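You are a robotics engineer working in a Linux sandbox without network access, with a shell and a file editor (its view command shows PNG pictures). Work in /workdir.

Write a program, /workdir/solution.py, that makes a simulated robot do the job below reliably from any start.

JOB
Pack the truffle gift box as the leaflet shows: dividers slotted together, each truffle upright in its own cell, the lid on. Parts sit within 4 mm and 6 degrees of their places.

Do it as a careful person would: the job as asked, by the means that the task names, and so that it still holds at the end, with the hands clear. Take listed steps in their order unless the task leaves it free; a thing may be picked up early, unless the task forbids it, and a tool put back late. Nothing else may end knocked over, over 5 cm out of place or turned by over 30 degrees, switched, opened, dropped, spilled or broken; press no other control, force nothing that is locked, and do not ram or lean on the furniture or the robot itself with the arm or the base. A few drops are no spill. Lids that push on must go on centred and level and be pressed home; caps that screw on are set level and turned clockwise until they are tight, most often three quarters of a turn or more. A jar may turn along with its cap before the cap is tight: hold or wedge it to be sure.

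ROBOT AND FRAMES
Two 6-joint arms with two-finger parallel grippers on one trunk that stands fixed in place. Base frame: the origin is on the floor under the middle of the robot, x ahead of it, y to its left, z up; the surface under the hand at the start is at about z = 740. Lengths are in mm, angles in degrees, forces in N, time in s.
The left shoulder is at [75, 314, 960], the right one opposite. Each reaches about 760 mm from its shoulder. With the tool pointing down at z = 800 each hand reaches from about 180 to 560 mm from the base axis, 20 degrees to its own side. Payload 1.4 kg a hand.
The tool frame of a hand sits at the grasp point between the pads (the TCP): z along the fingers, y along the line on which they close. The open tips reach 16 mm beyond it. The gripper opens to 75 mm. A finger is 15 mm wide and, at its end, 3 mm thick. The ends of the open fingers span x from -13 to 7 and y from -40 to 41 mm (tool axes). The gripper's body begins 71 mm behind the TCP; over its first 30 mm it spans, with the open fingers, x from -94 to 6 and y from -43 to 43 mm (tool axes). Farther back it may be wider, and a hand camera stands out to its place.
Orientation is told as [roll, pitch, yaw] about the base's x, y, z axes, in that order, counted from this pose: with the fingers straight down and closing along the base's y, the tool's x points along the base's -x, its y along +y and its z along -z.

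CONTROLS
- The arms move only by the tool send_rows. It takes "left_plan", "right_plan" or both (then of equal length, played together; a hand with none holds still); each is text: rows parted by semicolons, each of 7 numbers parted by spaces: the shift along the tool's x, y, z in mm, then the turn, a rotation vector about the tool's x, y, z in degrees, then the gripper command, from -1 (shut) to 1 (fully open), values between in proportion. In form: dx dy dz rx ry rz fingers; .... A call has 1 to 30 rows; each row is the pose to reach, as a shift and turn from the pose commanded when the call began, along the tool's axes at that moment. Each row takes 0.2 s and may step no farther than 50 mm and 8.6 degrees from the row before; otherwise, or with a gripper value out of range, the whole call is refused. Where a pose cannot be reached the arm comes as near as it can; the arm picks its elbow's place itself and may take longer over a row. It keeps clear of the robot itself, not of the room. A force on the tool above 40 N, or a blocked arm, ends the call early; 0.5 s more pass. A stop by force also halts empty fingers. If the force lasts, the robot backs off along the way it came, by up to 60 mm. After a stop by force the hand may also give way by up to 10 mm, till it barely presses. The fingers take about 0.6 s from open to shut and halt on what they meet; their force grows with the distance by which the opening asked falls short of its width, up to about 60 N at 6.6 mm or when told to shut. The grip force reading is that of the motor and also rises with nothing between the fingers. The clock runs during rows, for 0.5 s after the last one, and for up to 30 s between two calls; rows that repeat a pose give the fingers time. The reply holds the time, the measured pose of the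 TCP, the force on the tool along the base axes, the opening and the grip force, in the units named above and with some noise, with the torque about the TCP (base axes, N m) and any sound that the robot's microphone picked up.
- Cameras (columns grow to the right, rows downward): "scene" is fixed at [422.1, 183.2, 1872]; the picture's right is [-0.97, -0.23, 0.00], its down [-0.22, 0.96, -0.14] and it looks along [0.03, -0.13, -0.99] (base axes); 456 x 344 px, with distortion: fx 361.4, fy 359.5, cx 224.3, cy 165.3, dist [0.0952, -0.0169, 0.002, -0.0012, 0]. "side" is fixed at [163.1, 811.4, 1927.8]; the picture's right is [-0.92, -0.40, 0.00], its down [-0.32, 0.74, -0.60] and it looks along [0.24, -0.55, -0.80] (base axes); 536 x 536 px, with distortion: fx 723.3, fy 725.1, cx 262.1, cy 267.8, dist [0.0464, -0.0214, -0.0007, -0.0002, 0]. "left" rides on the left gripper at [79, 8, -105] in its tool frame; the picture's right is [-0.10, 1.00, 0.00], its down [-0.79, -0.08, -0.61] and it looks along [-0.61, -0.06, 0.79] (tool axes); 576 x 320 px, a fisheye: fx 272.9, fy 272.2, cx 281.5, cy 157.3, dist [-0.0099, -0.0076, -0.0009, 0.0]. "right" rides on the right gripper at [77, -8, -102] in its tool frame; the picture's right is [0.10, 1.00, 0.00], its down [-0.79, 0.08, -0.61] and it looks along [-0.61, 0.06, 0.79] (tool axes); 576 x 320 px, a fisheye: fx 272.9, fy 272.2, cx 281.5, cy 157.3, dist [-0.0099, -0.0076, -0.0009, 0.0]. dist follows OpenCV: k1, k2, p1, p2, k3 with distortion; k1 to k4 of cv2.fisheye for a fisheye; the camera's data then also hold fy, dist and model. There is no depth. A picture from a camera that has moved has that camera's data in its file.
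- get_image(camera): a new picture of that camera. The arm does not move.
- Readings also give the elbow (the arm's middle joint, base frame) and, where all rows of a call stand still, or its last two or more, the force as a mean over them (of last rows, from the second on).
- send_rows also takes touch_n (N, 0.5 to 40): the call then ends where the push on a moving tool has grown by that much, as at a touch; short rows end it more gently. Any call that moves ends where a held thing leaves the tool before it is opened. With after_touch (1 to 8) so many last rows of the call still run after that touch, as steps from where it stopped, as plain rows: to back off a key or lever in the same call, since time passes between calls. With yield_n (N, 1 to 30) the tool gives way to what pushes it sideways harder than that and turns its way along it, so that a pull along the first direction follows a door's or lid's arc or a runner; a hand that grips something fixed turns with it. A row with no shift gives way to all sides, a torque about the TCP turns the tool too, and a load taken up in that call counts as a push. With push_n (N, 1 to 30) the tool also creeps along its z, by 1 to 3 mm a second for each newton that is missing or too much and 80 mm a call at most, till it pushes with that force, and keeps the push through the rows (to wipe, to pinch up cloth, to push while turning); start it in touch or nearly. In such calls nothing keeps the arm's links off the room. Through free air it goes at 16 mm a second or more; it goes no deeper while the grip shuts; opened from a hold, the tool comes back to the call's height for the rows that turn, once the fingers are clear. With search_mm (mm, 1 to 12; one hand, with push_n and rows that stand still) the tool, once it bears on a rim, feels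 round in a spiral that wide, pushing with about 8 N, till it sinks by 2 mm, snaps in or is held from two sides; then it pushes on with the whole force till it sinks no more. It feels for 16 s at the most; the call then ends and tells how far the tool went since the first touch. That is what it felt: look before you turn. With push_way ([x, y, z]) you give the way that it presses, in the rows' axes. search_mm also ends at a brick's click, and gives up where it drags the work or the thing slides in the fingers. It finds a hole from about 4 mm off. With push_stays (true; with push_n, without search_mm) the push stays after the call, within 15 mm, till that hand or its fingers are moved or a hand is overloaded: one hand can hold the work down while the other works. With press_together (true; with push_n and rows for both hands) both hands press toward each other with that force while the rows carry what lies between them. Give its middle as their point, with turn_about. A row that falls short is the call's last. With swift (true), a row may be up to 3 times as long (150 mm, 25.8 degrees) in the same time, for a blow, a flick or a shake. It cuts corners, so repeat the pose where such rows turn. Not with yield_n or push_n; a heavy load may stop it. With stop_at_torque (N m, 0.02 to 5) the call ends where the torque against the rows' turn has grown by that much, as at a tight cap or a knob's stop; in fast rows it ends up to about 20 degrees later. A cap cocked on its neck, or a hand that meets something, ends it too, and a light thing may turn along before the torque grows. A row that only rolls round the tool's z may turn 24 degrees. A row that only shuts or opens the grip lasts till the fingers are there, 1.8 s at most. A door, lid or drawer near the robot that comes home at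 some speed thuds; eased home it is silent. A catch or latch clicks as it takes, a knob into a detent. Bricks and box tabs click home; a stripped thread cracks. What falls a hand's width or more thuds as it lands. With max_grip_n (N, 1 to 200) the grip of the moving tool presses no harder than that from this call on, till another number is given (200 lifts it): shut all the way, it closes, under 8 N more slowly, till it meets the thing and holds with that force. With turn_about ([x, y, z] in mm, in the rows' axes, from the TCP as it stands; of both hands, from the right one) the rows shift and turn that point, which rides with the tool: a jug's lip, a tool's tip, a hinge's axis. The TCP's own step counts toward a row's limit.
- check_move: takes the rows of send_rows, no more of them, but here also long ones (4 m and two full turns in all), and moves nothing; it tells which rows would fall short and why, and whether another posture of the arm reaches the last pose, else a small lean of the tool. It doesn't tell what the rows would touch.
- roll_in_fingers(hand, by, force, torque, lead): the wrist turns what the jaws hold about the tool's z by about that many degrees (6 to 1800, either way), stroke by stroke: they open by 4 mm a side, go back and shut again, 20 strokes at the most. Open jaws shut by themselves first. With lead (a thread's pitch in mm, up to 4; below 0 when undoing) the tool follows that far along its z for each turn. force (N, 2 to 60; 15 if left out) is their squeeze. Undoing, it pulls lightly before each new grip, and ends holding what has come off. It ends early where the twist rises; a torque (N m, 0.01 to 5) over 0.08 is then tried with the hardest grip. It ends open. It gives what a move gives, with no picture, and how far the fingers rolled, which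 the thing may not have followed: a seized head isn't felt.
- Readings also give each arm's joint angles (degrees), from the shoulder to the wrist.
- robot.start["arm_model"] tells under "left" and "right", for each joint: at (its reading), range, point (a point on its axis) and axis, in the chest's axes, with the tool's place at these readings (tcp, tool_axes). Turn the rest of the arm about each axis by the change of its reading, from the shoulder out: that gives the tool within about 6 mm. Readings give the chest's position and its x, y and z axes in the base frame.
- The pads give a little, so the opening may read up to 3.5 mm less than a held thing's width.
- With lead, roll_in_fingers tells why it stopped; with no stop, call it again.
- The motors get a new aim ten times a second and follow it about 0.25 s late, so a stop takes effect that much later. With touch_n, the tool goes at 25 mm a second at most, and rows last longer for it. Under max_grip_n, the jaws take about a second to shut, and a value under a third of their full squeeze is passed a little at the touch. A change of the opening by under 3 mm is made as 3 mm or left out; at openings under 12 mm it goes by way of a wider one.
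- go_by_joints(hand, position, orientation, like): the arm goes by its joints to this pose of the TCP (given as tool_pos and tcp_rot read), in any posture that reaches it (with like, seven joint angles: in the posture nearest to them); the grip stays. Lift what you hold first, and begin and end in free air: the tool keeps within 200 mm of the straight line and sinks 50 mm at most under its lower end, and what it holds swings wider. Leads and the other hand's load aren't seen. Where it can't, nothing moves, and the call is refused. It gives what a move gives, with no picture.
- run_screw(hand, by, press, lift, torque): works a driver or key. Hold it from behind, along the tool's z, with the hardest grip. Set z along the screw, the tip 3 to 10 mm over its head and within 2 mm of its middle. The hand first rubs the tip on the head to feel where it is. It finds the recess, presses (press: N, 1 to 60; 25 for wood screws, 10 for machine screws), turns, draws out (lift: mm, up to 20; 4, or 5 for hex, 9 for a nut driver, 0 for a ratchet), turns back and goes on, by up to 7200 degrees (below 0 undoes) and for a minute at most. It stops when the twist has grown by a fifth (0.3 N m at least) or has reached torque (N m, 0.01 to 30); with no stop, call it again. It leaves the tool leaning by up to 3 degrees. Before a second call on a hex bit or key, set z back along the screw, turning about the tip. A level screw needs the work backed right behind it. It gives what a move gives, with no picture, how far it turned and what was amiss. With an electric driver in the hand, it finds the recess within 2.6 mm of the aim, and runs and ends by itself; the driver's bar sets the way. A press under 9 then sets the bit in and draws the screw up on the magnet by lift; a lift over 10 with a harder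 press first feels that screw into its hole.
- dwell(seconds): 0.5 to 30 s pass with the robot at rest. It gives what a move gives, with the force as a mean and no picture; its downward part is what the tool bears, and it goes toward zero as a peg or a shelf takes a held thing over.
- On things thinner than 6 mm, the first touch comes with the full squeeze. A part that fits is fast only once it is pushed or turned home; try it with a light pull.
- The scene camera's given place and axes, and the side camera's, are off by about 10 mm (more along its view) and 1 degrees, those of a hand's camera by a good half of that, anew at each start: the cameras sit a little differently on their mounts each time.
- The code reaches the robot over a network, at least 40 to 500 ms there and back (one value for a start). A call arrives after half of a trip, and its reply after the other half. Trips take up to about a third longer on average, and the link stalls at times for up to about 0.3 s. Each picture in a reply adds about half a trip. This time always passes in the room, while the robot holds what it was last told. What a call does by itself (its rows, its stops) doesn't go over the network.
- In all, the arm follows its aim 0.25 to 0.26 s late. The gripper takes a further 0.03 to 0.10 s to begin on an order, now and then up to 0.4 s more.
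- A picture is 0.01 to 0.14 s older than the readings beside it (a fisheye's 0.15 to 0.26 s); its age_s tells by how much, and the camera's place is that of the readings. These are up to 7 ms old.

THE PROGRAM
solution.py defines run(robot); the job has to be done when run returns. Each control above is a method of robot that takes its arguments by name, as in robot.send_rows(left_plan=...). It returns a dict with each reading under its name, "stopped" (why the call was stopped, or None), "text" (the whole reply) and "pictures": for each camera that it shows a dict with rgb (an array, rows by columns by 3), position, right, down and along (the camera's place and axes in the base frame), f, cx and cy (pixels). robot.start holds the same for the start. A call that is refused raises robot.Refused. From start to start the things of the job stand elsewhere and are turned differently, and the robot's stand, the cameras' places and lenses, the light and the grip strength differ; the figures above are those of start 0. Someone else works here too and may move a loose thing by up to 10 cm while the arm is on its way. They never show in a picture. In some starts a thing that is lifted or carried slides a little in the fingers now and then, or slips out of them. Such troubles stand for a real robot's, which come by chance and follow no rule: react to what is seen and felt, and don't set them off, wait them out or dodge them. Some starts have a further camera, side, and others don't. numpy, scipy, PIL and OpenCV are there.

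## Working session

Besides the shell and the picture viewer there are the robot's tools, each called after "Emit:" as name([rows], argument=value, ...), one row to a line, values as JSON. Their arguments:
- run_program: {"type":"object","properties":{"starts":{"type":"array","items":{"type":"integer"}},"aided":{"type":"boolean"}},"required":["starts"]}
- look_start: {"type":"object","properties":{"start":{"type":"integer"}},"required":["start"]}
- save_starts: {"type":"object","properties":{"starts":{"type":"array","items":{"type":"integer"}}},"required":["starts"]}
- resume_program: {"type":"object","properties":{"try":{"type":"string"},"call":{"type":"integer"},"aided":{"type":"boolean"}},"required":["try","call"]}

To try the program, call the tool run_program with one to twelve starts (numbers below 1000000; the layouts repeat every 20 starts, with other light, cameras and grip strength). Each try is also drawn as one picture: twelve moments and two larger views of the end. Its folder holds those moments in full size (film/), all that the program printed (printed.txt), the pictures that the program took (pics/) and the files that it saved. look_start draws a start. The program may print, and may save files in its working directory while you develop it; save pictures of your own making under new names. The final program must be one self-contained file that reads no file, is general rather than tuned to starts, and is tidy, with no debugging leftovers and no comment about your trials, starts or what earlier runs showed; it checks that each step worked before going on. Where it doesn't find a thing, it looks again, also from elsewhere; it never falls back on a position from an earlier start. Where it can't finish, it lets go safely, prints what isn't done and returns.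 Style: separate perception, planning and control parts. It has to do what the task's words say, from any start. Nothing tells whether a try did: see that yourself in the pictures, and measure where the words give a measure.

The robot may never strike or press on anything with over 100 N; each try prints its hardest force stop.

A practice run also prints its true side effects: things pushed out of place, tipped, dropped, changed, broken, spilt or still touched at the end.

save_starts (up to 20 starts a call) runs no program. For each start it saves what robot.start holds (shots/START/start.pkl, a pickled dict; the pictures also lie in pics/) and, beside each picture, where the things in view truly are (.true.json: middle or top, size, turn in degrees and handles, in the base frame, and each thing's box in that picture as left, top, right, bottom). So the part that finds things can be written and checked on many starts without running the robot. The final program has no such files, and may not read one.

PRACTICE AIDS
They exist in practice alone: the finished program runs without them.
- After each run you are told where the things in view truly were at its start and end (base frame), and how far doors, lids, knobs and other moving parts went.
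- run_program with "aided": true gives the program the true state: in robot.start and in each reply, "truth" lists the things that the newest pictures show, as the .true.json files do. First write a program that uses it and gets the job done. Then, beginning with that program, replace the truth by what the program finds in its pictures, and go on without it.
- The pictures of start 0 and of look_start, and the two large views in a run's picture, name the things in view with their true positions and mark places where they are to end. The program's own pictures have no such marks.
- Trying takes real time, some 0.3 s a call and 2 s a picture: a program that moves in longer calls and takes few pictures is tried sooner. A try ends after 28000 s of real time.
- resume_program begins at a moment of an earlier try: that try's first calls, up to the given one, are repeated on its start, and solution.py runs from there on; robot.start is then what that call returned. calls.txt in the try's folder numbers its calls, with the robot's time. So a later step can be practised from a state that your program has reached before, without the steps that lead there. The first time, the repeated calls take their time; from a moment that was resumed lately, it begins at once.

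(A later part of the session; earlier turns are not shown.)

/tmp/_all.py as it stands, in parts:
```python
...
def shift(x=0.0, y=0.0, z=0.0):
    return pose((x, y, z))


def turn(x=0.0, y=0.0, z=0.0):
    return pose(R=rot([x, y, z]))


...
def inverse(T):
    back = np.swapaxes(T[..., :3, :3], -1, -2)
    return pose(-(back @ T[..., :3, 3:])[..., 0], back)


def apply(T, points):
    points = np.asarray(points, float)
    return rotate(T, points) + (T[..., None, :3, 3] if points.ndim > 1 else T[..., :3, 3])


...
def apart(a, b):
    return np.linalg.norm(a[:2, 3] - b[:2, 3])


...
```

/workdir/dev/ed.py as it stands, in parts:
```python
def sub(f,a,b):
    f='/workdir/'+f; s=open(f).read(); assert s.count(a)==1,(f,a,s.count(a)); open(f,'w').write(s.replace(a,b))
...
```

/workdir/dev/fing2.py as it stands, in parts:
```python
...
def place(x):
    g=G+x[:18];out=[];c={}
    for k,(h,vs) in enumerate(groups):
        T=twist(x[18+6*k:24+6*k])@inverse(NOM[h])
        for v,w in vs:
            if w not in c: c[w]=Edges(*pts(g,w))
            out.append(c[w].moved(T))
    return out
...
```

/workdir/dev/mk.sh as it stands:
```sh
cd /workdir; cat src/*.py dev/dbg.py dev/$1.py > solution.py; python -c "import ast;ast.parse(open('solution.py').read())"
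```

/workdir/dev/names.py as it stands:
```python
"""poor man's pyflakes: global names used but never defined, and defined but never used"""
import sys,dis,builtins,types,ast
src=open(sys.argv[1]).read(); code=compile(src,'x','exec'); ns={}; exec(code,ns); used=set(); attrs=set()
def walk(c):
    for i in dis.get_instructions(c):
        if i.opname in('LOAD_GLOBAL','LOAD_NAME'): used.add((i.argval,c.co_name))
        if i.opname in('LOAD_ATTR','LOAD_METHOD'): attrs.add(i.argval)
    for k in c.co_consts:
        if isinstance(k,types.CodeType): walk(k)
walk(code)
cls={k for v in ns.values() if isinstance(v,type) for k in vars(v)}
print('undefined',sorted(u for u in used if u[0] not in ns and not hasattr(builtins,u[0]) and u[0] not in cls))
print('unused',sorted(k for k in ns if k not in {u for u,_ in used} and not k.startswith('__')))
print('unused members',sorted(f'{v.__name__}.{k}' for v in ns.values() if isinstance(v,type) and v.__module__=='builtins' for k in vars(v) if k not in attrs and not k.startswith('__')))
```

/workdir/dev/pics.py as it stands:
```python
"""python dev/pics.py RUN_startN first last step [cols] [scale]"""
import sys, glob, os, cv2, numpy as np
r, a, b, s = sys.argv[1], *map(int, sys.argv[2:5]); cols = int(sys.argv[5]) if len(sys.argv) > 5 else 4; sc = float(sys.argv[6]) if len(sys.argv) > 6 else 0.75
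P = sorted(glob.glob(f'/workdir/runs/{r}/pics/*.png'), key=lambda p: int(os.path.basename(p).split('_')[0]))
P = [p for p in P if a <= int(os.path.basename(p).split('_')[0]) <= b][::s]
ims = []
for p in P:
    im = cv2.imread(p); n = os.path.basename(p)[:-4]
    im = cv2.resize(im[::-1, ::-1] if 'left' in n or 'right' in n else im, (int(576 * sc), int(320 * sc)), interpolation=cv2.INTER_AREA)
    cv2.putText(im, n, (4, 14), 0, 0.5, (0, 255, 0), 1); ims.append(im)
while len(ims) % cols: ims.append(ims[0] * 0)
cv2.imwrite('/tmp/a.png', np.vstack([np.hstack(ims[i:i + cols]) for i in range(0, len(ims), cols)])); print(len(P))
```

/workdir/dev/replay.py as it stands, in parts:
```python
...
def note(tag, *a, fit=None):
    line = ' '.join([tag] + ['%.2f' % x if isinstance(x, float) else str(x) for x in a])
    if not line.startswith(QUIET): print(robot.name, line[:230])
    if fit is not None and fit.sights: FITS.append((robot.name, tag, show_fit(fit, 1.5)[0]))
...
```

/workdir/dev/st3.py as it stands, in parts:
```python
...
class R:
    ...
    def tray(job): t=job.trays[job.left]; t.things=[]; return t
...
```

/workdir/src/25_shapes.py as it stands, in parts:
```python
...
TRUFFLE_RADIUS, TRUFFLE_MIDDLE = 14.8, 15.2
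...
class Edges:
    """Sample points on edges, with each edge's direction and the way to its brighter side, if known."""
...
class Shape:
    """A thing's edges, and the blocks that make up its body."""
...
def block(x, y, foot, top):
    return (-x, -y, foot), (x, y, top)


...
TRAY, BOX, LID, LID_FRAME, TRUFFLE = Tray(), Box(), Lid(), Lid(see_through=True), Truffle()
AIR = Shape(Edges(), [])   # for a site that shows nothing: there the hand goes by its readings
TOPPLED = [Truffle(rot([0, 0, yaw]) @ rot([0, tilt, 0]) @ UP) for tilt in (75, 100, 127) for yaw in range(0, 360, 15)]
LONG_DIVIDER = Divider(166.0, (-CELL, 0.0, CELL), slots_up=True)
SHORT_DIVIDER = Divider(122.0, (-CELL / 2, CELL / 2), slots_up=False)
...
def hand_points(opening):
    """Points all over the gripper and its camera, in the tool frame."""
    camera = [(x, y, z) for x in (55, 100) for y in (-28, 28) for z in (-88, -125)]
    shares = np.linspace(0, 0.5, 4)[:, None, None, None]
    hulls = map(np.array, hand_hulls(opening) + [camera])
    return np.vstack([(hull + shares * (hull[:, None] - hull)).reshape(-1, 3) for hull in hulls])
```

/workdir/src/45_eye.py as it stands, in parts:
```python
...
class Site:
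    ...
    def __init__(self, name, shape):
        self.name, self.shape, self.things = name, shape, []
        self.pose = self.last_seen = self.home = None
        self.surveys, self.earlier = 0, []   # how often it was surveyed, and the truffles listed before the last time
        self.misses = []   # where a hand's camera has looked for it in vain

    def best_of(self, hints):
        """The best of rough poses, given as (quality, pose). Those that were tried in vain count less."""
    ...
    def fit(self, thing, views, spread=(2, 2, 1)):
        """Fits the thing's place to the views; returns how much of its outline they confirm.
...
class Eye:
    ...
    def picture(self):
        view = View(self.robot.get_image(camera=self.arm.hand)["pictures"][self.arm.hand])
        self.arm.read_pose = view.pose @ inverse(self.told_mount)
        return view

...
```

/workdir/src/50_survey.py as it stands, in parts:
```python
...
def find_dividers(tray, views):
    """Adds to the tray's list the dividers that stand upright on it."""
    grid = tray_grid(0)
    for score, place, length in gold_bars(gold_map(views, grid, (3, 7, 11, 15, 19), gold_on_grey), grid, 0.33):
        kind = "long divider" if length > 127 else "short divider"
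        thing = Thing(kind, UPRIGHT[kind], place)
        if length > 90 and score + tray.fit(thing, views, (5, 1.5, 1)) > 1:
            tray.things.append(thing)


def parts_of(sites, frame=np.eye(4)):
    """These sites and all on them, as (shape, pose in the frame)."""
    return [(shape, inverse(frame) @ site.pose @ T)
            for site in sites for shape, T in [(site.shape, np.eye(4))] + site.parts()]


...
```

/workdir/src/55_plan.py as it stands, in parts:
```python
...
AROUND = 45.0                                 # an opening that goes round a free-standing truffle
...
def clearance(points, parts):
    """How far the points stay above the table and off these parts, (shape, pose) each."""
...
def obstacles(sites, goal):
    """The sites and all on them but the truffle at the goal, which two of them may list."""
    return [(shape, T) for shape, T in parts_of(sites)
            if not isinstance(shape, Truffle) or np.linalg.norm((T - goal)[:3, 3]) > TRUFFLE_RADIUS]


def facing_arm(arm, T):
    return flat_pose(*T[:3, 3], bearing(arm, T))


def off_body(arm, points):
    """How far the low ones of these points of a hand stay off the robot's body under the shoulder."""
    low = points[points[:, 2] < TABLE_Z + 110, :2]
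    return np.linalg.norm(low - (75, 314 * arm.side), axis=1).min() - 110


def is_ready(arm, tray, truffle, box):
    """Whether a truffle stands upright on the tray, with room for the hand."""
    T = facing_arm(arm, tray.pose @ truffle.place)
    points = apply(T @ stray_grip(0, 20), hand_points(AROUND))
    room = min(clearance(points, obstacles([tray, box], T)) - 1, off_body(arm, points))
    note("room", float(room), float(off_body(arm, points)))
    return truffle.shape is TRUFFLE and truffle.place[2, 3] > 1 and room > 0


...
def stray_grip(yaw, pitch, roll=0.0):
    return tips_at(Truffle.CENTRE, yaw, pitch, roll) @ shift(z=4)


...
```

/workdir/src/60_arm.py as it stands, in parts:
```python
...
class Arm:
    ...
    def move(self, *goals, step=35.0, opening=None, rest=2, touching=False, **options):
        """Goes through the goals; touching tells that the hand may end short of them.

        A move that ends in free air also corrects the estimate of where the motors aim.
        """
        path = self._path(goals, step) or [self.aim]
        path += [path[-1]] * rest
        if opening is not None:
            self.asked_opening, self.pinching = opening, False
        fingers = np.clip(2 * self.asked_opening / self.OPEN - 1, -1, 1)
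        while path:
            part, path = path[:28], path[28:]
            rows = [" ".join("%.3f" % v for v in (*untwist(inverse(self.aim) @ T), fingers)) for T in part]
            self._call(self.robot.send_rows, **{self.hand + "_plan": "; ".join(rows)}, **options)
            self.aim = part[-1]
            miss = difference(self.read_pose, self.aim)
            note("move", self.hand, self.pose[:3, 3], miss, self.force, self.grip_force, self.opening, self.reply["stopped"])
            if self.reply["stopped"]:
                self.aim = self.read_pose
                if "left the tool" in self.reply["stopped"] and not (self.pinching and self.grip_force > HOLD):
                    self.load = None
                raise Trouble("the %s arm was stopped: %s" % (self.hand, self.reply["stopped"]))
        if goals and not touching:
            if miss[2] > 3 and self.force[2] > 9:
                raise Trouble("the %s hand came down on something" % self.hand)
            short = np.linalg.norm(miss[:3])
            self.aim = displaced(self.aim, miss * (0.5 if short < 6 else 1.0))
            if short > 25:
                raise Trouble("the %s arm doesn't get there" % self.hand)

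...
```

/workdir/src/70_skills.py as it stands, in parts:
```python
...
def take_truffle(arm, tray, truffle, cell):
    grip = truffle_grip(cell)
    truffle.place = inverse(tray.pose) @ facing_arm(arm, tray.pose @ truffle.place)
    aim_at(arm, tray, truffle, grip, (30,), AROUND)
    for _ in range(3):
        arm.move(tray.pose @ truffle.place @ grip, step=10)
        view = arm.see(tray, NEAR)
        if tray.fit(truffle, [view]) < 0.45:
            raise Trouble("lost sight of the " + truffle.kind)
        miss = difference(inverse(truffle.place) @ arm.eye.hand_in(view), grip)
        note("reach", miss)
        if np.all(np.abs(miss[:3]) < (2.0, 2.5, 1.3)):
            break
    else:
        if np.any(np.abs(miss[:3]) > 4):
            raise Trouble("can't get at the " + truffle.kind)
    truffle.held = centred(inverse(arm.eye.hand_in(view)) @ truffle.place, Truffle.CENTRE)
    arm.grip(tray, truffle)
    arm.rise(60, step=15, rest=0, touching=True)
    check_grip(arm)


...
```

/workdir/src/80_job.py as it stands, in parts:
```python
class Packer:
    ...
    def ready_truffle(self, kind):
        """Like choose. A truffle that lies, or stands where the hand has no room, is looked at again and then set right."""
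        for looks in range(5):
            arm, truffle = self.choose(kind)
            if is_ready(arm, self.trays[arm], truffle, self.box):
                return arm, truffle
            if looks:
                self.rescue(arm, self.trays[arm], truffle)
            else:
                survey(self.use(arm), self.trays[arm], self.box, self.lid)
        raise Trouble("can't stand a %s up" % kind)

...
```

```bash
cd /workdir && cat > /tmp/e.py <<'EOF'
exec(open('/workdir/dev/ed.py').read())
sub('src/25_shapes.py', '''AIR = Shape(Edges(), [])   # for a site that shows nothing: there the hand goes by its readings
''', '''AIR = Shape(Edges(), [])   # for a site that shows nothing: there the hand goes by its readings
HOLDER = Shape(Edges(), [block(9, 7, 0, 9)])   # the blocks on a tray that hold a card upright, near each of its ends
''')
sub('src/45_eye.py', '''        self.misses = []   # where a hand's camera has looked for it in vain
''', '''        self.misses = []    # where a hand's camera has looked for it in vain
        self.holders = []   # the places of a tray's card holders
''')
sub('src/50_survey.py', '''    """Adds to the tray's list the dividers that stand upright on it."""''', '''    """Adds to the tray's list the dividers that stand upright on it, and notes where their holders are."""''')
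sub('src/50_survey.py', '''        if length > 90 and score + tray.fit(thing, views, (5, 1.5, 1)) > 1:
            tray.things.append(thing)
''', '''        if length > 90 and score + tray.fit(thing, views, (5, 1.5, 1)) > 1:
            tray.things.append(thing)
            ends = [thing.place @ shift(way * (thing.shape.half - 13)) for way in (1, -1)]
            tray.holders += [end for end in ends if all(apart(end, known) > 10 for known in tray.holders)]
''')
sub('src/55_plan.py', '''    return [(shape, T) for shape, T in parts_of(sites)
            if not isinstance(shape, Truffle) or np.linalg.norm((T - goal)[:3, 3]) > TRUFFLE_RADIUS]
''', '''    holders = [(HOLDER, site.pose @ place) for site in sites for place in site.holders]
    return holders + [(shape, T) for shape, T in parts_of(sites)
                      if not isinstance(shape, Truffle) or np.linalg.norm((T - goal)[:3, 3]) > TRUFFLE_RADIUS]
''')
sub('src/55_plan.py', '''def is_ready(arm, tray, truffle, box):
    """Whether a truffle stands upright on the tray, with room for the hand."""
    T = facing_arm(arm, tray.pose @ truffle.place)
    points = apply(T @ stray_grip(0, 20), hand_points(AROUND))
    room = min(clearance(points, obstacles([tray, box], T)) - 1, off_body(arm, points))
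    note("room", float(room), float(off_body(arm, points)))
    return truffle.shape is TRUFFLE and truffle.place[2, 3] > 1 and room > 0
''', '''def roomy_place(arm, tray, truffle, box):
    """A truffle's place, turned so that the hand has room to take it. None unless it so stands upright on the tray."""
    if truffle.shape is TRUFFLE and truffle.place[2, 3] > 1:
        for yaw in (0, 30, -30, 45, -45):
            T = facing_arm(arm, tray.pose @ truffle.place) @ turn(z=yaw * arm.side)
            points = apply(T @ stray_grip(0, 20), hand_points(AROUND))
            note("room", float(yaw), float(clearance(points, obstacles([tray, box], T))), float(off_body(arm, points)))
            if clearance(points, obstacles([tray, box], T)) > 1 and off_body(arm, points) > 0:
                return inverse(tray.pose) @ T
    return None
''')
sub('src/80_job.py', '''            if is_ready(arm, self.trays[arm], truffle, self.box):
                return arm, truffle
''', '''            place = roomy_place(arm, self.trays[arm], truffle, self.box)
            if place is not None:
                truffle.place = place
                return arm, truffle
''')
sub('src/70_skills.py', '''    truffle.place = inverse(tray.pose) @ facing_arm(arm, tray.pose @ truffle.place)
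''', '')
EOF
python /tmp/e.py; grep -n "is_ready\|take_truffle" src/*.py dev/e*.py; python dev/pics.py 101_start9046 765 835 1 5 0.66; sed -n 765,835p runs/101_start9046/calls.txt | tr '\n' ';' | sed 's/send_rows/S/g;s/get_image/I/g'
```

```text
src/70_skills.py:395:def take_truffle(arm, tray, truffle, cell):
src/80_job.py:204:                take_truffle(arm, self.trays[arm], truffle, place)
dev/e11.py:18:            take_truffle(arm, tray, thing, place)
dev/e23.py:13:            take_truffle(arm, tray, t, TRUFFLES[8][1])
dev/e23.py:31:            take_truffle(arm, tray, t, place); set_truffle(arm, box, place)
dev/e24.py:17:                take_truffle(arm, tray, t, TRUFFLES[8][1]); line.append(w())
dev/e26.py:25:            take_truffle(arm, tray, t, TRUFFLES[8][1]); line.append(w())
dev/e28.py:18:                take_truffle(arm, tray, t, TRUFFLES[8][1])
dev/e7.py:19:            job.set_truffle(arm, thing, job.take_truffle(arm, mat, thing, truffle_grip(place)), place)
19
765 1227.9 s I;766 1231.3 s S;767 1231.5 s I;768 1234.5 s S;769 1234.7 s I;770 1238.3 s S;771 1238.5 s I;772 1243.4 s S;773 1245.6 s S;774 1248.9 s S;775 1249.1 s I;776 1249.8 s I;777 1252.6 s S;778 1255.8 s S;779 1256.0 s I;780 1258.4 s S;781 1258.7 s I;782 1260.4 s S;783 1261.7 s S;784 1262.9 s S;785 1264.0 s S;786 1265.1 s S;787 1265.3 s I;788 1269.1 s S;789 1270.7 s S;790 1274.0 s S;791 1276.1 s S;792 1276.3 s I;793 1280.9 s S;794 1281.1 s I;795 1282.8 s S;796 1283.9 s S;797 1285.1 s S;798 1286.2 s S;799 1286.4 s I;800 1287.9 s S;801 1289.0 s S;802 1290.2 s S;803 1291.3 s S;804 1291.5 s I;805 1293.0 s S;806 1294.1 s S;807 1295.3 s S;808 1296.4 s S;809 1296.6 s I;810 1298.1 s S;811 1299.3 s S;812 1300.4 s S;813 1301.5 s S;814 1301.8 s I;815 1304.4 s S;816 1304.7 s I;817 1307.6 s S;818 1307.8 s I;819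 1309.4 s S;820 1310.5 s S;821 1311.6 s S;822 1311.9 s I;823 1313.4 s S;824 1314.5 s S;825 1315.7 s S;826 1316.8 s S;827 1317.0 s I;828 1319.7 s S;829 1319.9 s I;830 1322.9 s S;831 1323.1 s I;832 1324.7 s S;833 1325.8 s S;834 1326.9 s S;835 1328.0 s S;
```

View /tmp/a.png

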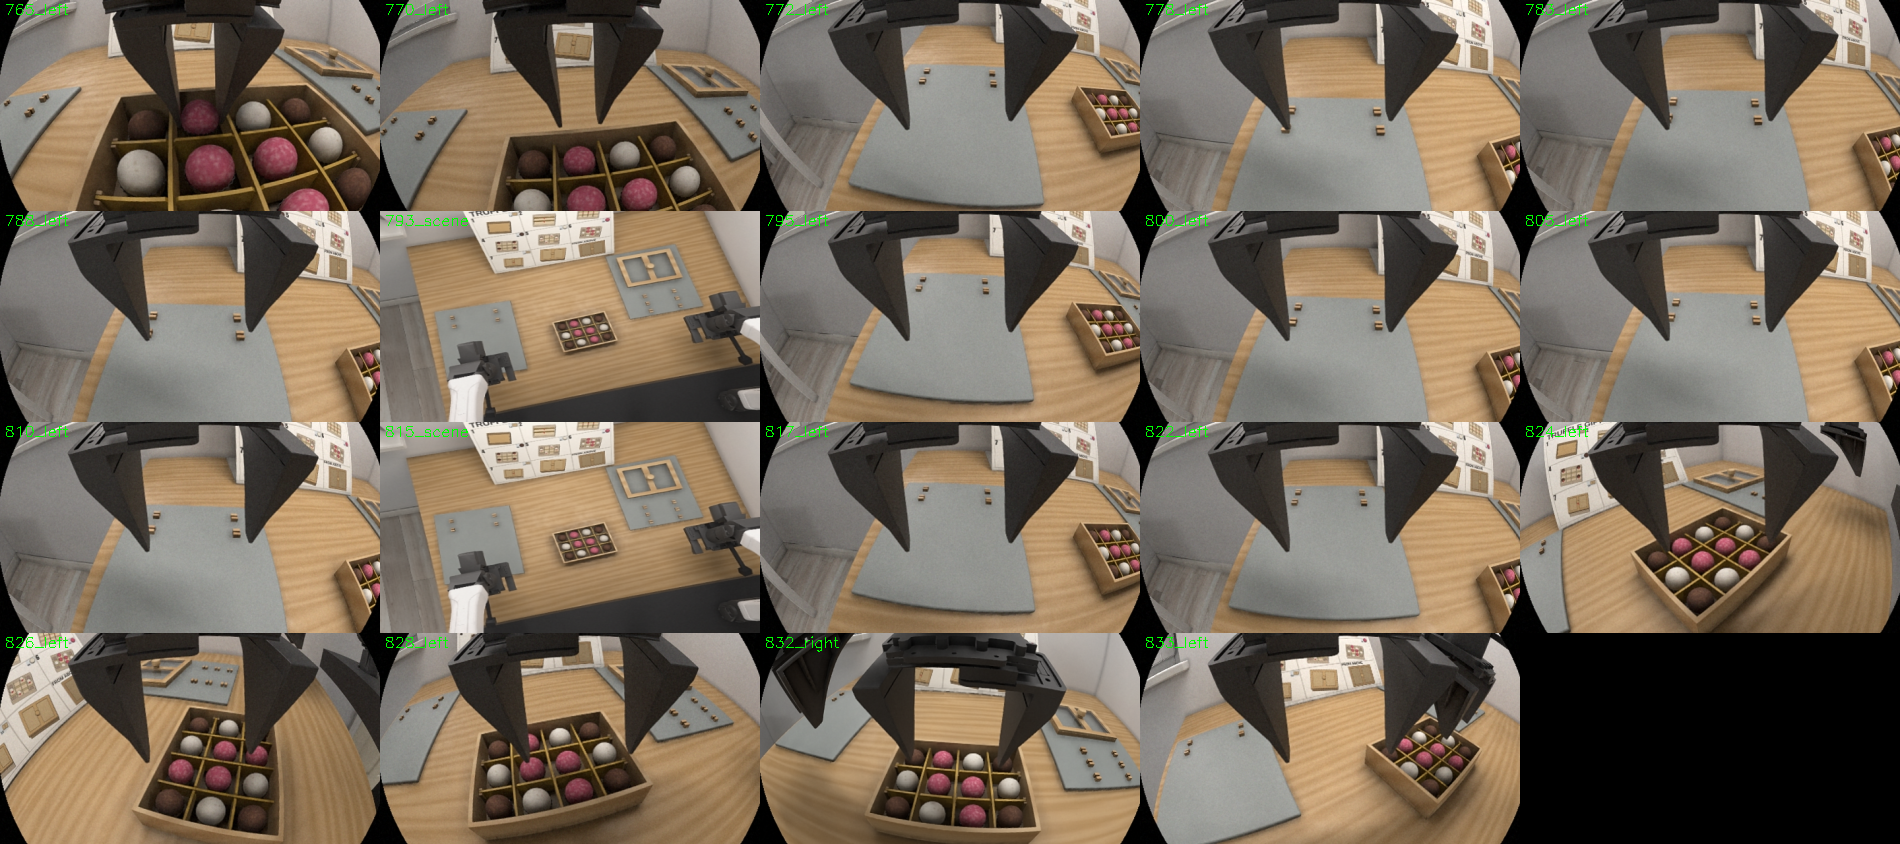

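Emit:
run_program(starts=[9051])

```text
start 9051: the program ran to its end; ended at 939 s after 666 calls; force stops 0; side effects: none; picture: runs/103_start9051/film.png
truly, at the start (base frame, mm): gift box middle [564.0, -16.0, 759.0], turned -63.0 degrees; long divider middle [658.0, 350.0, 759.0], turned -90.0 degrees; long divider middle [698.0, 350.0, 759.0], turned -90.0 degrees; short divider middle [448.0, -275.0, 759.0], turned -90.0 degrees; short divider middle [483.0, -275.0, 759.0], turned -90.0 degrees; short divider middle [518.0, -275.0, 759.0], turned -90.0 degrees; carob truffle middle [468.0, 437.0, 763.0], turned -90.0 degrees; carob truffle middle [468.0, 379.0, 763.0], turned -90.0 degrees; carob truffle middle [468.0, 321.0, 763.0], turned -90.0 degrees; carob truffle middle [468.0, 263.0, 763.0], turned -90.0 degrees; coconut truffle middle [528.0, 437.0, 763.0], turned -90.0 degrees; coconut truffle middle [528.0, 379.0, 763.0], turned -90.0 degrees; coconut truffle middle [528.0, 321.0, 763.0], turned -90.0 degrees; coconut truffle middle [528.0, 263.0, 763.0], turned -90.0 degrees; raspberry truffle middle [588.0, 437.0, 763.0], turned -90.0 degrees; raspberry truffle middle [588.0, 379.0, 763.0], turned -90.0 degrees
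truly, at the end (base frame, mm): gift box middle [410.0, 16.0, 759.0], turned -91.0 degrees; long divider middle [431.0, 15.0, 756.0], turned -91.0 degrees; long divider middle [389.0, 15.0, 756.0], turned -91.0 degrees; short divider middle [410.0, 15.0, 756.0], turned 179.0 degrees; short divider middle [409.0, -27.0, 756.0], turned 179.0 degrees; short divider middle [411.0, 58.0, 756.0], turned -179.0 degrees; carob truffle middle [370.0, 79.0, 760.0], turned -119.0 degrees; carob truffle middle [369.0, -47.0, 760.0], turned -108.0 degrees; carob truffle middle [453.0, 79.0, 760.0], turned -96.0 degrees; carob truffle middle [451.0, -47.0, 760.0], turned -83.0 degrees; coconut truffle middle [371.0, 37.0, 760.0], turned -114.0 degrees; coconut truffle middle [451.0, -7.0, 760.0], turned -106.0 degrees; coconut truffle middle [411.0, 78.0, 760.0], turned 174.0 degrees; coconut truffle middle [409.0, -48.0, 760.0], turned -176.0 degrees; raspberry truffle middle [367.0, -5.0, 760.0], turned -110.0 degrees; raspberry truffle middle [452.0, 37.0, 760.0], turned -104.0 degrees
Trouble (place a long divider): the box has moved
```

```bash
cd /workdir && cat dev/dbg.py dev/e8.py && sh dev/mk.sh e8 && python dev/names.py solution.py
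```

```text
import pickle, time
np.set_printoptions(precision=2, suppress=True, linewidth=200)
NOTES = open('notes.txt', 'w'); LOG = []; T0 = time.time(); STATE = {'n': 0, 'truth': None, 'pic': None}


def note(tag, *args, fit=None):
    print('%4d %4.0f %s' % (STATE['n'], time.time() - T0, tag), *['%.2f' % a if isinstance(a, float) else a for a in args], flush=True, file=NOTES)
    if fit is not None and fit.sights:
        im = cv2.resize(fit.sights[0][0].rgb[..., ::-1], None, fx=2, fy=2, interpolation=cv2.INTER_CUBIC)
        for (view, _, _), (at, _), shown, good in zip(fit.sights, fit._outlines(fit.x), fit.shown, fit.matched):
            if view.rgb is not fit.sights[0][0].rgb: continue
            for u, g in zip(at[shown > 0], good[shown > 0]):
                x, y = np.rint(u * 2 + .5).astype(int); im[y:y + 2, x:x + 2] = (0, 255, 0) if g else (0, 0, 255)
        STATE['k'] = STATE.get('k', 0) + 1
        cv2.imwrite('fit_%03d_%03d_%s.jpg' % (STATE['n'], STATE['k'], tag), im[::-1, ::-1], [1, 93, cv2.IMWRITE_JPEG_SAMPLING_FACTOR, cv2.IMWRITE_JPEG_SAMPLING_FACTOR_444])


class Spy:
    def __init__(s, robot): s.robot = robot; s.start = robot.start; s.Refused = robot.Refused; s.last = robot.start

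    def __getattr__(s, name):
        def call(**kw):
            STATE['n'] += 1
            r = getattr(s.robot, name)(**kw)
            if r.get('truth'): STATE['truth'] = r['truth']
            if name == 'get_image':
                LOG.append(dict(n=STATE['n'], cam=kw['camera'], pic={k: v for k, v in r['pictures'][kw['camera']].items() if k != 'rgb'}, truth=r.get('truth'),
                                read={k: v for k, v in s.last.items() if k not in ('pictures', 'truth', 'text')},
                                state={k: copy.deepcopy(f()) for k, f in WATCH.items()}))
            else: s.last = r
            return r
        return call


WATCH = {}; MOVES = []
for _k, _s in enumerate(TOPPLED): globals()['TOPPLED_%d' % _k] = _s
del _s


def tell(site): return [(t.kind[:3],*(site.pose@t.place)[:3,3].round().astype(int).tolist())+(('az%d'%np.degrees(np.arctan2(*(site.pose[:3,:3]@t.shape.axis)[1::-1])),) if t.shape in TOPPLED else ()) for t in site.things if t.shape not in SEATED.values()]


_look = Eye.look
def look(self, site, spreads=(NEAR, FAR), covers=(), **kw):
    names = {id(v): k for k, v in globals().items() if isinstance(v, Shape)}; load = self.arm.load
    info = dict(shape=names[id(site.shape)], pose=site.pose, things=[(t.kind, names[id(t.shape)], t.place) for t in site.things],
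                held=[(names[id(load.shape)], load.held)] if load else [], covers=[(names[id(s)], T) for s, T in covers], spreads=spreads)
    view = _look(self, site, spreads, covers, **kw)
    info['result'] = view.pose if view else None; LOG[-1]['look'] = info
    return view
Eye.look = look


def watch(eyes):
    for h, e in eyes.items():
        WATCH[h] = lambda e=e: dict(mount=e.mount, pose=e.arm.pose, offsets=e.arm.offsets, drift=e.arm.drift, lean=e.arm.lean)


def checkpoint(job):
    save(job, '%02d' % len(job.steps)); note('step', job.steps[0][0])


def run(robot):
    try: main(Spy(robot))
    except Trouble as e: print('TROUBLE', e)
    finally: pickle.dump(LOG, open('log.pkl', 'wb'))


def save(job, name):
    """checkpoint for resume_program"""
    robot = job.robot
    class P(pickle.Pickler):
        def persistent_id(s, o):
            if o is robot: return 'robot'
            if isinstance(o, Shape): return next(k for k, v in globals().items() if v is o)
            if isinstance(o, (type, type(save))) and globals().get(o.__name__) is o: return o.__name__
            if isinstance(o, dict) and 'pictures' in o: return 'reply'
    steps, job.steps = job.steps, len(job.steps)
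    P(open('cp_%s.pkl' % name, 'wb')).dump((STATE['n'], job)); job.steps = steps; note('checkpoint', name, 'call', STATE['n'])
    open('cp_%s.key' % name, 'w').write(repr(robot.last['left_tool_pos'] + robot.last['right_tool_pos']))


def restore(robot, path=None):
    import glob
    if path is None:
        here = np.array(list(robot.start['left_tool_pos']) + list(robot.start['right_tool_pos']))
        keys = sorted(glob.glob('/workdir/runs/*/cp_*.key'), reverse=True)
        path = min(keys, key=lambda k: round(np.abs(np.array(eval(open(k).read())) - here).max(), 2))[:-3] + 'pkl'
    print('resumed', path)
    class U(pickle.Unpickler):
        def persistent_load(s, k): return robot if k == 'robot' else robot.start if k == 'reply' else globals()[k]
    STATE['n'], job = U(open(path, 'rb')).load(); watch({a.hand: a.eye for a in job.arms})
    age = int(path.split("/")[-2][:3]); job.steps = job.plan()[-job.steps - (age < 40) - (age < 46):]; job.__dict__.setdefault("reopenings", 0); job.__dict__.setdefault("taken", None); job.troubled = False; [a.__dict__.setdefault("grip_force", 0) for a in job.arms]; [t.__dict__.setdefault("earlier", []) for t in job.trays.values()]
    return job


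def truth(name, near=None):
    ts = [t for t in STATE['truth'] or [] if name in t['name']]
    if near is not None: ts = sorted(ts, key=lambda t: np.hypot(*(near[:2, 3] - t['centre'][:2])))[:1]
    return [(*[int(v) for v in t['centre']], int(t['yaw']), t['tilt']) for t in ts]


def report(site):
    print('site', site.pose[:3, 3], round(heading(site.pose), 1), [(t.kind[:5], *np.round((site.pose @ t.place)[:2, 3]).astype(int).tolist()) for t in site.things])


def main(robot):
    if robot.start['t'] > 1:
        job = restore(robot)
    else:
        job = Packer(robot); watch({a.hand: a.eye for a in job.arms})
    undone = job.work()
    job.withdraw()
    if undone: print('Not done from', undone[0], len(undone))
undefined [('_s', '<module>')]
unused ['MOVES', 'TOPPLED_0', 'TOPPLED_1', 'TOPPLED_10', 'TOPPLED_11', 'TOPPLED_12', 'TOPPLED_13', 'TOPPLED_14', 'TOPPLED_15', 'TOPPLED_16', 'TOPPLED_17', 'TOPPLED_18', 'TOPPLED_19', 'TOPPLED_2', 'TOPPLED_20', 'TOPPLED_21', 'TOPPLED_22', 'TOPPLED_23', 'TOPPLED_24', 'TOPPLED_25', 'TOPPLED_26', 'TOPPLED_27', 'TOPPLED_28', 'TOPPLED_29', 'TOPPLED_3', 'TOPPLED_30', 'TOPPLED_31', 'TOPPLED_32', 'TOPPLED_33', 'TOPPLED_34', 'TOPPLED_35', 'TOPPLED_36', 'TOPPLED_37', 'TOPPLED_38', 'TOPPLED_39', 'TOPPLED_4', 'TOPPLED_40', 'TOPPLED_41', 'TOPPLED_42', 'TOPPLED_43', 'TOPPLED_44', 'TOPPLED_45', 'TOPPLED_46', 'TOPPLED_47', 'TOPPLED_48', 'TOPPLED_49', 'TOPPLED_5', 'TOPPLED_50', 'TOPPLED_51', 'TOPPLED_52', 'TOPPLED_53', 'TOPPLED_54', 'TOPPLED_55', 'TOPPLED_56', 'TOPPLED_57', 'TOPPLED_58', 'TOPPLED_59', 'TOPPLED_6', 'TOPPLED_60', 'TOPPLED_61', 'TOPPLED_62', 'TOPPLED_63', 'TOPPLED_64', 'TOPPLED_65', 'TOPPLED_66', 'TOPPLED_67', 'TOPPLED_68', 'TOPPLED_69', 'TOPPLED_7', 'TOPPLED_70', 'TOPPLED_71', 'TOPPLED_8', 'TOPPLED_9', 'report', 'run']
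unused members []
```

Emit:
run_program(starts=[9046,9043,9041,9042])

```text
start 9046: the program ran to its end; ended at 2123 s after 1309 calls; force stops 0; side effects: none; picture: runs/104_start9046/film.png
truly, at the start (base frame, mm): gift box middle [566.0, -10.0, 759.0], turned -113.0 degrees; long divider middle [658.0, 350.0, 759.0], turned -90.0 degrees; long divider middle [698.0, 350.0, 759.0], turned -90.0 degrees; short divider middle [448.0, -275.0, 759.0], turned -90.0 degrees; short divider middle [483.0, -275.0, 759.0], turned -90.0 degrees; short divider middle [518.0, -275.0, 759.0], turned -90.0 degrees; carob truffle middle [468.0, 437.0, 763.0], turned -90.0 degrees; carob truffle middle [468.0, 379.0, 763.0], turned -90.0 degrees; carob truffle middle [468.0, 321.0, 763.0], turned -90.0 degrees; carob truffle middle [468.0, 263.0, 763.0], turned -90.0 degrees; coconut truffle middle [528.0, 437.0, 763.0], turned -90.0 degrees; coconut truffle middle [528.0, 379.0, 763.0], turned -90.0 degrees; coconut truffle middle [528.0, 321.0, 763.0], turned -90.0 degrees; coconut truffle middle [528.0, 263.0, 763.0], turned -90.0 degrees; raspberry truffle middle [588.0, 437.0, 763.0], turned -90.0 degrees; raspberry truffle middle [588.0, 379.0, 763.0], turned -90.0 degrees
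truly, at the end (base frame, mm): gift box middle [417.0, 11.0, 759.0], turned -89.0 degrees; long divider middle [396.0, 11.0, 756.0], turned -89.0 degrees; long divider middle [439.0, 12.0, 756.0], turned -89.0 degrees; short divider middle [418.0, 12.0, 756.0], turned -179.0 degrees; short divider middle [416.0, 54.0, 756.0], turned -179.0 degrees; short divider middle [418.0, -31.0, 756.0], turned -179.0 degrees; carob truffle middle [462.0, -50.0, 760.0], turned -115.0 degrees; carob truffle middle [459.0, 77.0, 760.0], turned -104.0 degrees; carob truffle middle [376.0, -52.0, 760.0], turned -101.0 degrees; carob truffle middle [375.0, 74.0, 760.0], turned -96.0 degrees; coconut truffle middle [459.0, -9.0, 760.0], turned -109.0 degrees; coconut truffle middle [376.0, 32.0, 760.0], turned -104.0 degrees; coconut truffle middle [417.0, -52.0, 760.0], turned 173.0 degrees; coconut truffle middle [414.0, 78.0, 760.0], turned -170.0 degrees; raspberry truffle middle [460.0, 32.0, 760.0], turned -111.0 degrees; raspberry truffle middle [376.0, -8.0, 760.0], turned -105.0 degrees
Truffles have shifted under the lid.
Trouble (check the truffles): a truffle is missing from its cell
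Trouble (check the truffles): a truffle is missing from its cell
Trouble (check the truffles): a truffle is missing from its cell
Trouble (check the truffles): a truffle is missing from its cell
Trouble (check the truffles): a truffle stays off its place
Trouble (check the truffles): a truffle stays off its place
Trouble (check the truffles): a truffle is missing from its cell
Not done from check the truffles 1

start 9043: the program ran to its end; ended at 1008 s after 632 calls; force stops 0; side effects: none; picture: runs/104_start9043/film.png
truly, at the start (base frame, mm): gift box middle [548.0, 41.0, 759.0], turned -105.0 degrees; long divider middle [658.0, 350.0, 759.0], turned -90.0 degrees; long divider middle [698.0, 350.0, 759.0], turned -90.0 degrees; short divider middle [448.0, -275.0, 759.0], turned -90.0 degrees; short divider middle [483.0, -275.0, 759.0], turned -90.0 degrees; short divider middle [518.0, -275.0, 759.0], turned -90.0 degrees; carob truffle middle [468.0, 437.0, 763.0], turned -90.0 degrees; carob truffle middle [468.0, 379.0, 763.0], turned -90.0 degrees; carob truffle middle [468.0, 321.0, 763.0], turned -90.0 degrees; carob truffle middle [468.0, 263.0, 763.0], turned -90.0 degrees; coconut truffle middle [528.0, 437.0, 763.0], turned -90.0 degrees; coconut truffle middle [528.0, 379.0, 763.0], turned -90.0 degrees; coconut truffle middle [528.0, 321.0, 763.0], turned -90.0 degrees; coconut truffle middle [528.0, 263.0, 763.0], turned -90.0 degrees; raspberry truffle middle [588.0, 437.0, 763.0], turned -90.0 degrees; raspberry truffle middle [588.0, 379.0, 763.0], turned -90.0 degrees
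truly, at the end (base frame, mm): gift box middle [408.0, 14.0, 759.0], turned -88.0 degrees; long divider middle [387.0, 14.0, 756.0], turned -88.0 degrees; long divider middle [429.0, 15.0, 756.0], turned -88.0 degrees; short divider middle [408.0, 14.0, 756.0], turned -178.0 degrees; short divider middle [407.0, 57.0, 756.0], turned -178.0 degrees; short divider middle [409.0, -28.0, 756.0], turned -178.0 degrees; carob truffle middle [451.0, -46.0, 760.0], turned -117.0 degrees; carob truffle middle [450.0, 79.0, 760.0], turned -107.0 degrees; carob truffle middle [369.0, -50.0, 760.0], turned -95.0 degrees; carob truffle middle [366.0, 75.0, 760.0], turned -83.0 degrees; coconut truffle middle [449.0, -5.0, 760.0], turned -112.0 degrees; coconut truffle middle [366.0, 35.0, 760.0], turned -104.0 degrees; coconut truffle middle [410.0, -48.0, 760.0], turned 175.0 degrees; coconut truffle middle [406.0, 76.0, 760.0], turned -174.0 degrees; raspberry truffle middle [450.0, 37.0, 760.0], turned -108.0 degrees; raspberry truffle middle [366.0, -8.0, 760.0], turned -102.0 degrees

start 9041: the program ran to its end; ended at 1054 s after 641 calls; force stops 0; side effects: none; picture: runs/104_start9041/film.png
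truly, at the start (base frame, mm): gift box middle [564.0, -2.0, 759.0], turned -119.0 degrees; long divider middle [658.0, 350.0, 759.0], turned -90.0 degrees; long divider middle [698.0, 350.0, 759.0], turned -90.0 degrees; short divider middle [448.0, -275.0, 759.0], turned -90.0 degrees; short divider middle [483.0, -275.0, 759.0], turned -90.0 degrees; short divider middle [518.0, -275.0, 759.0], turned -90.0 degrees; carob truffle middle [468.0, 437.0, 763.0], turned -90.0 degrees; carob truffle middle [468.0, 379.0, 763.0], turned -90.0 degrees; carob truffle middle [468.0, 321.0, 763.0], turned -90.0 degrees; carob truffle middle [468.0, 263.0, 763.0], turned -90.0 degrees; coconut truffle middle [528.0, 437.0, 763.0], turned -90.0 degrees; coconut truffle middle [528.0, 379.0, 763.0], turned -90.0 degrees; coconut truffle middle [528.0, 321.0, 763.0], turned -90.0 degrees; coconut truffle middle [528.0, 263.0, 763.0], turned -90.0 degrees; raspberry truffle middle [588.0, 437.0, 763.0], turned -90.0 degrees; raspberry truffle middle [588.0, 379.0, 763.0], turned -90.0 degrees
truly, at the end (base frame, mm): gift box middle [404.0, 13.0, 759.0], turned -89.0 degrees; long divider middle [383.0, 12.0, 756.0], turned -89.0 degrees; long divider middle [425.0, 14.0, 756.0], turned -89.0 degrees; short divider middle [404.0, 13.0, 756.0], turned -178.0 degrees; short divider middle [403.0, 55.0, 756.0], turned -177.0 degrees; short divider middle [405.0, -30.0, 756.0], turned -176.0 degrees; carob truffle middle [448.0, -49.0, 760.0], turned -122.0 degrees; carob truffle middle [445.0, 78.0, 760.0], turned -111.0 degrees; carob truffle middle [365.0, -51.0, 760.0], turned -128.0 degrees; carob truffle middle [361.0, 75.0, 760.0], turned -116.0 degrees; coconut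 truffle middle [446.0, -6.0, 760.0], turned -115.0 degrees; coconut truffle middle [362.0, 33.0, 760.0], turned -106.0 degrees; coconut truffle middle [406.0, -50.0, 760.0], turned 173.0 degrees; coconut truffle middle [402.0, 74.0, 760.0], turned -176.0 degrees; raspberry truffle middle [446.0, 35.0, 760.0], turned -111.0 degrees; raspberry truffle middle [362.0, -9.0, 760.0], turned -104.0 degrees

start 9042: the program ran to its end; ended at 997 s after 672 calls; force stops 0; side effects: none; picture: runs/104_start9042/film.png
truly, at the start (base frame, mm): gift box middle [565.0, 20.0, 759.0], turned -83.0 degrees; long divider middle [658.0, 350.0, 759.0], turned -90.0 degrees; long divider middle [698.0, 350.0, 759.0], turned -90.0 degrees; short divider middle [448.0, -275.0, 759.0], turned -90.0 degrees; short divider middle [483.0, -275.0, 759.0], turned -90.0 degrees; short divider middle [518.0, -275.0, 759.0], turned -90.0 degrees; carob truffle middle [468.0, 437.0, 763.0], turned -90.0 degrees; carob truffle middle [468.0, 379.0, 763.0], turned -90.0 degrees; carob truffle middle [468.0, 321.0, 763.0], turned -90.0 degrees; carob truffle middle [468.0, 263.0, 763.0], turned -90.0 degrees; coconut truffle middle [528.0, 437.0, 763.0], turned -90.0 degrees; coconut truffle middle [528.0, 379.0, 763.0], turned -90.0 degrees; coconut truffle middle [528.0, 321.0, 763.0], turned -90.0 degrees; coconut truffle middle [528.0, 263.0, 763.0], turned -90.0 degrees; raspberry truffle middle [588.0, 437.0, 763.0], turned -90.0 degrees; raspberry truffle middle [588.0, 379.0, 763.0], turned -90.0 degrees
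truly, at the end (base frame, mm): gift box middle [412.0, 21.0, 759.0], turned -90.0 degrees; long divider middle [433.0, 22.0, 756.0], turned -90.0 degrees; long divider middle [391.0, 21.0, 756.0], turned -90.0 degrees; short divider middle [412.0, 21.0, 756.0], turned -179.0 degrees; short divider middle [412.0, -21.0, 756.0], turned -179.0 degrees; short divider middle [412.0, 63.0, 756.0], turned -178.0 degrees; carob truffle middle [370.0, 86.0, 760.0], turned -119.0 degrees; carob truffle middle [371.0, -42.0, 760.0], turned -107.0 degrees; carob truffle middle [452.0, 85.0, 760.0], turned -97.0 degrees; carob truffle middle [452.0, -42.0, 760.0], turned -85.0 degrees; coconut truffle middle [371.0, 42.0, 760.0], turned -114.0 degrees; coconut truffle middle [455.0, 0.0, 760.0], turned -105.0 degrees; coconut truffle middle [411.0, 85.0, 760.0], turned 174.0 degrees; coconut truffle middle [412.0, -40.0, 760.0], turned -178.0 degrees; raspberry truffle middle [369.0, 2.0, 760.0], turned -110.0 degrees; raspberry truffle middle [455.0, 43.0, 760.0], turned -104.0 degrees
```

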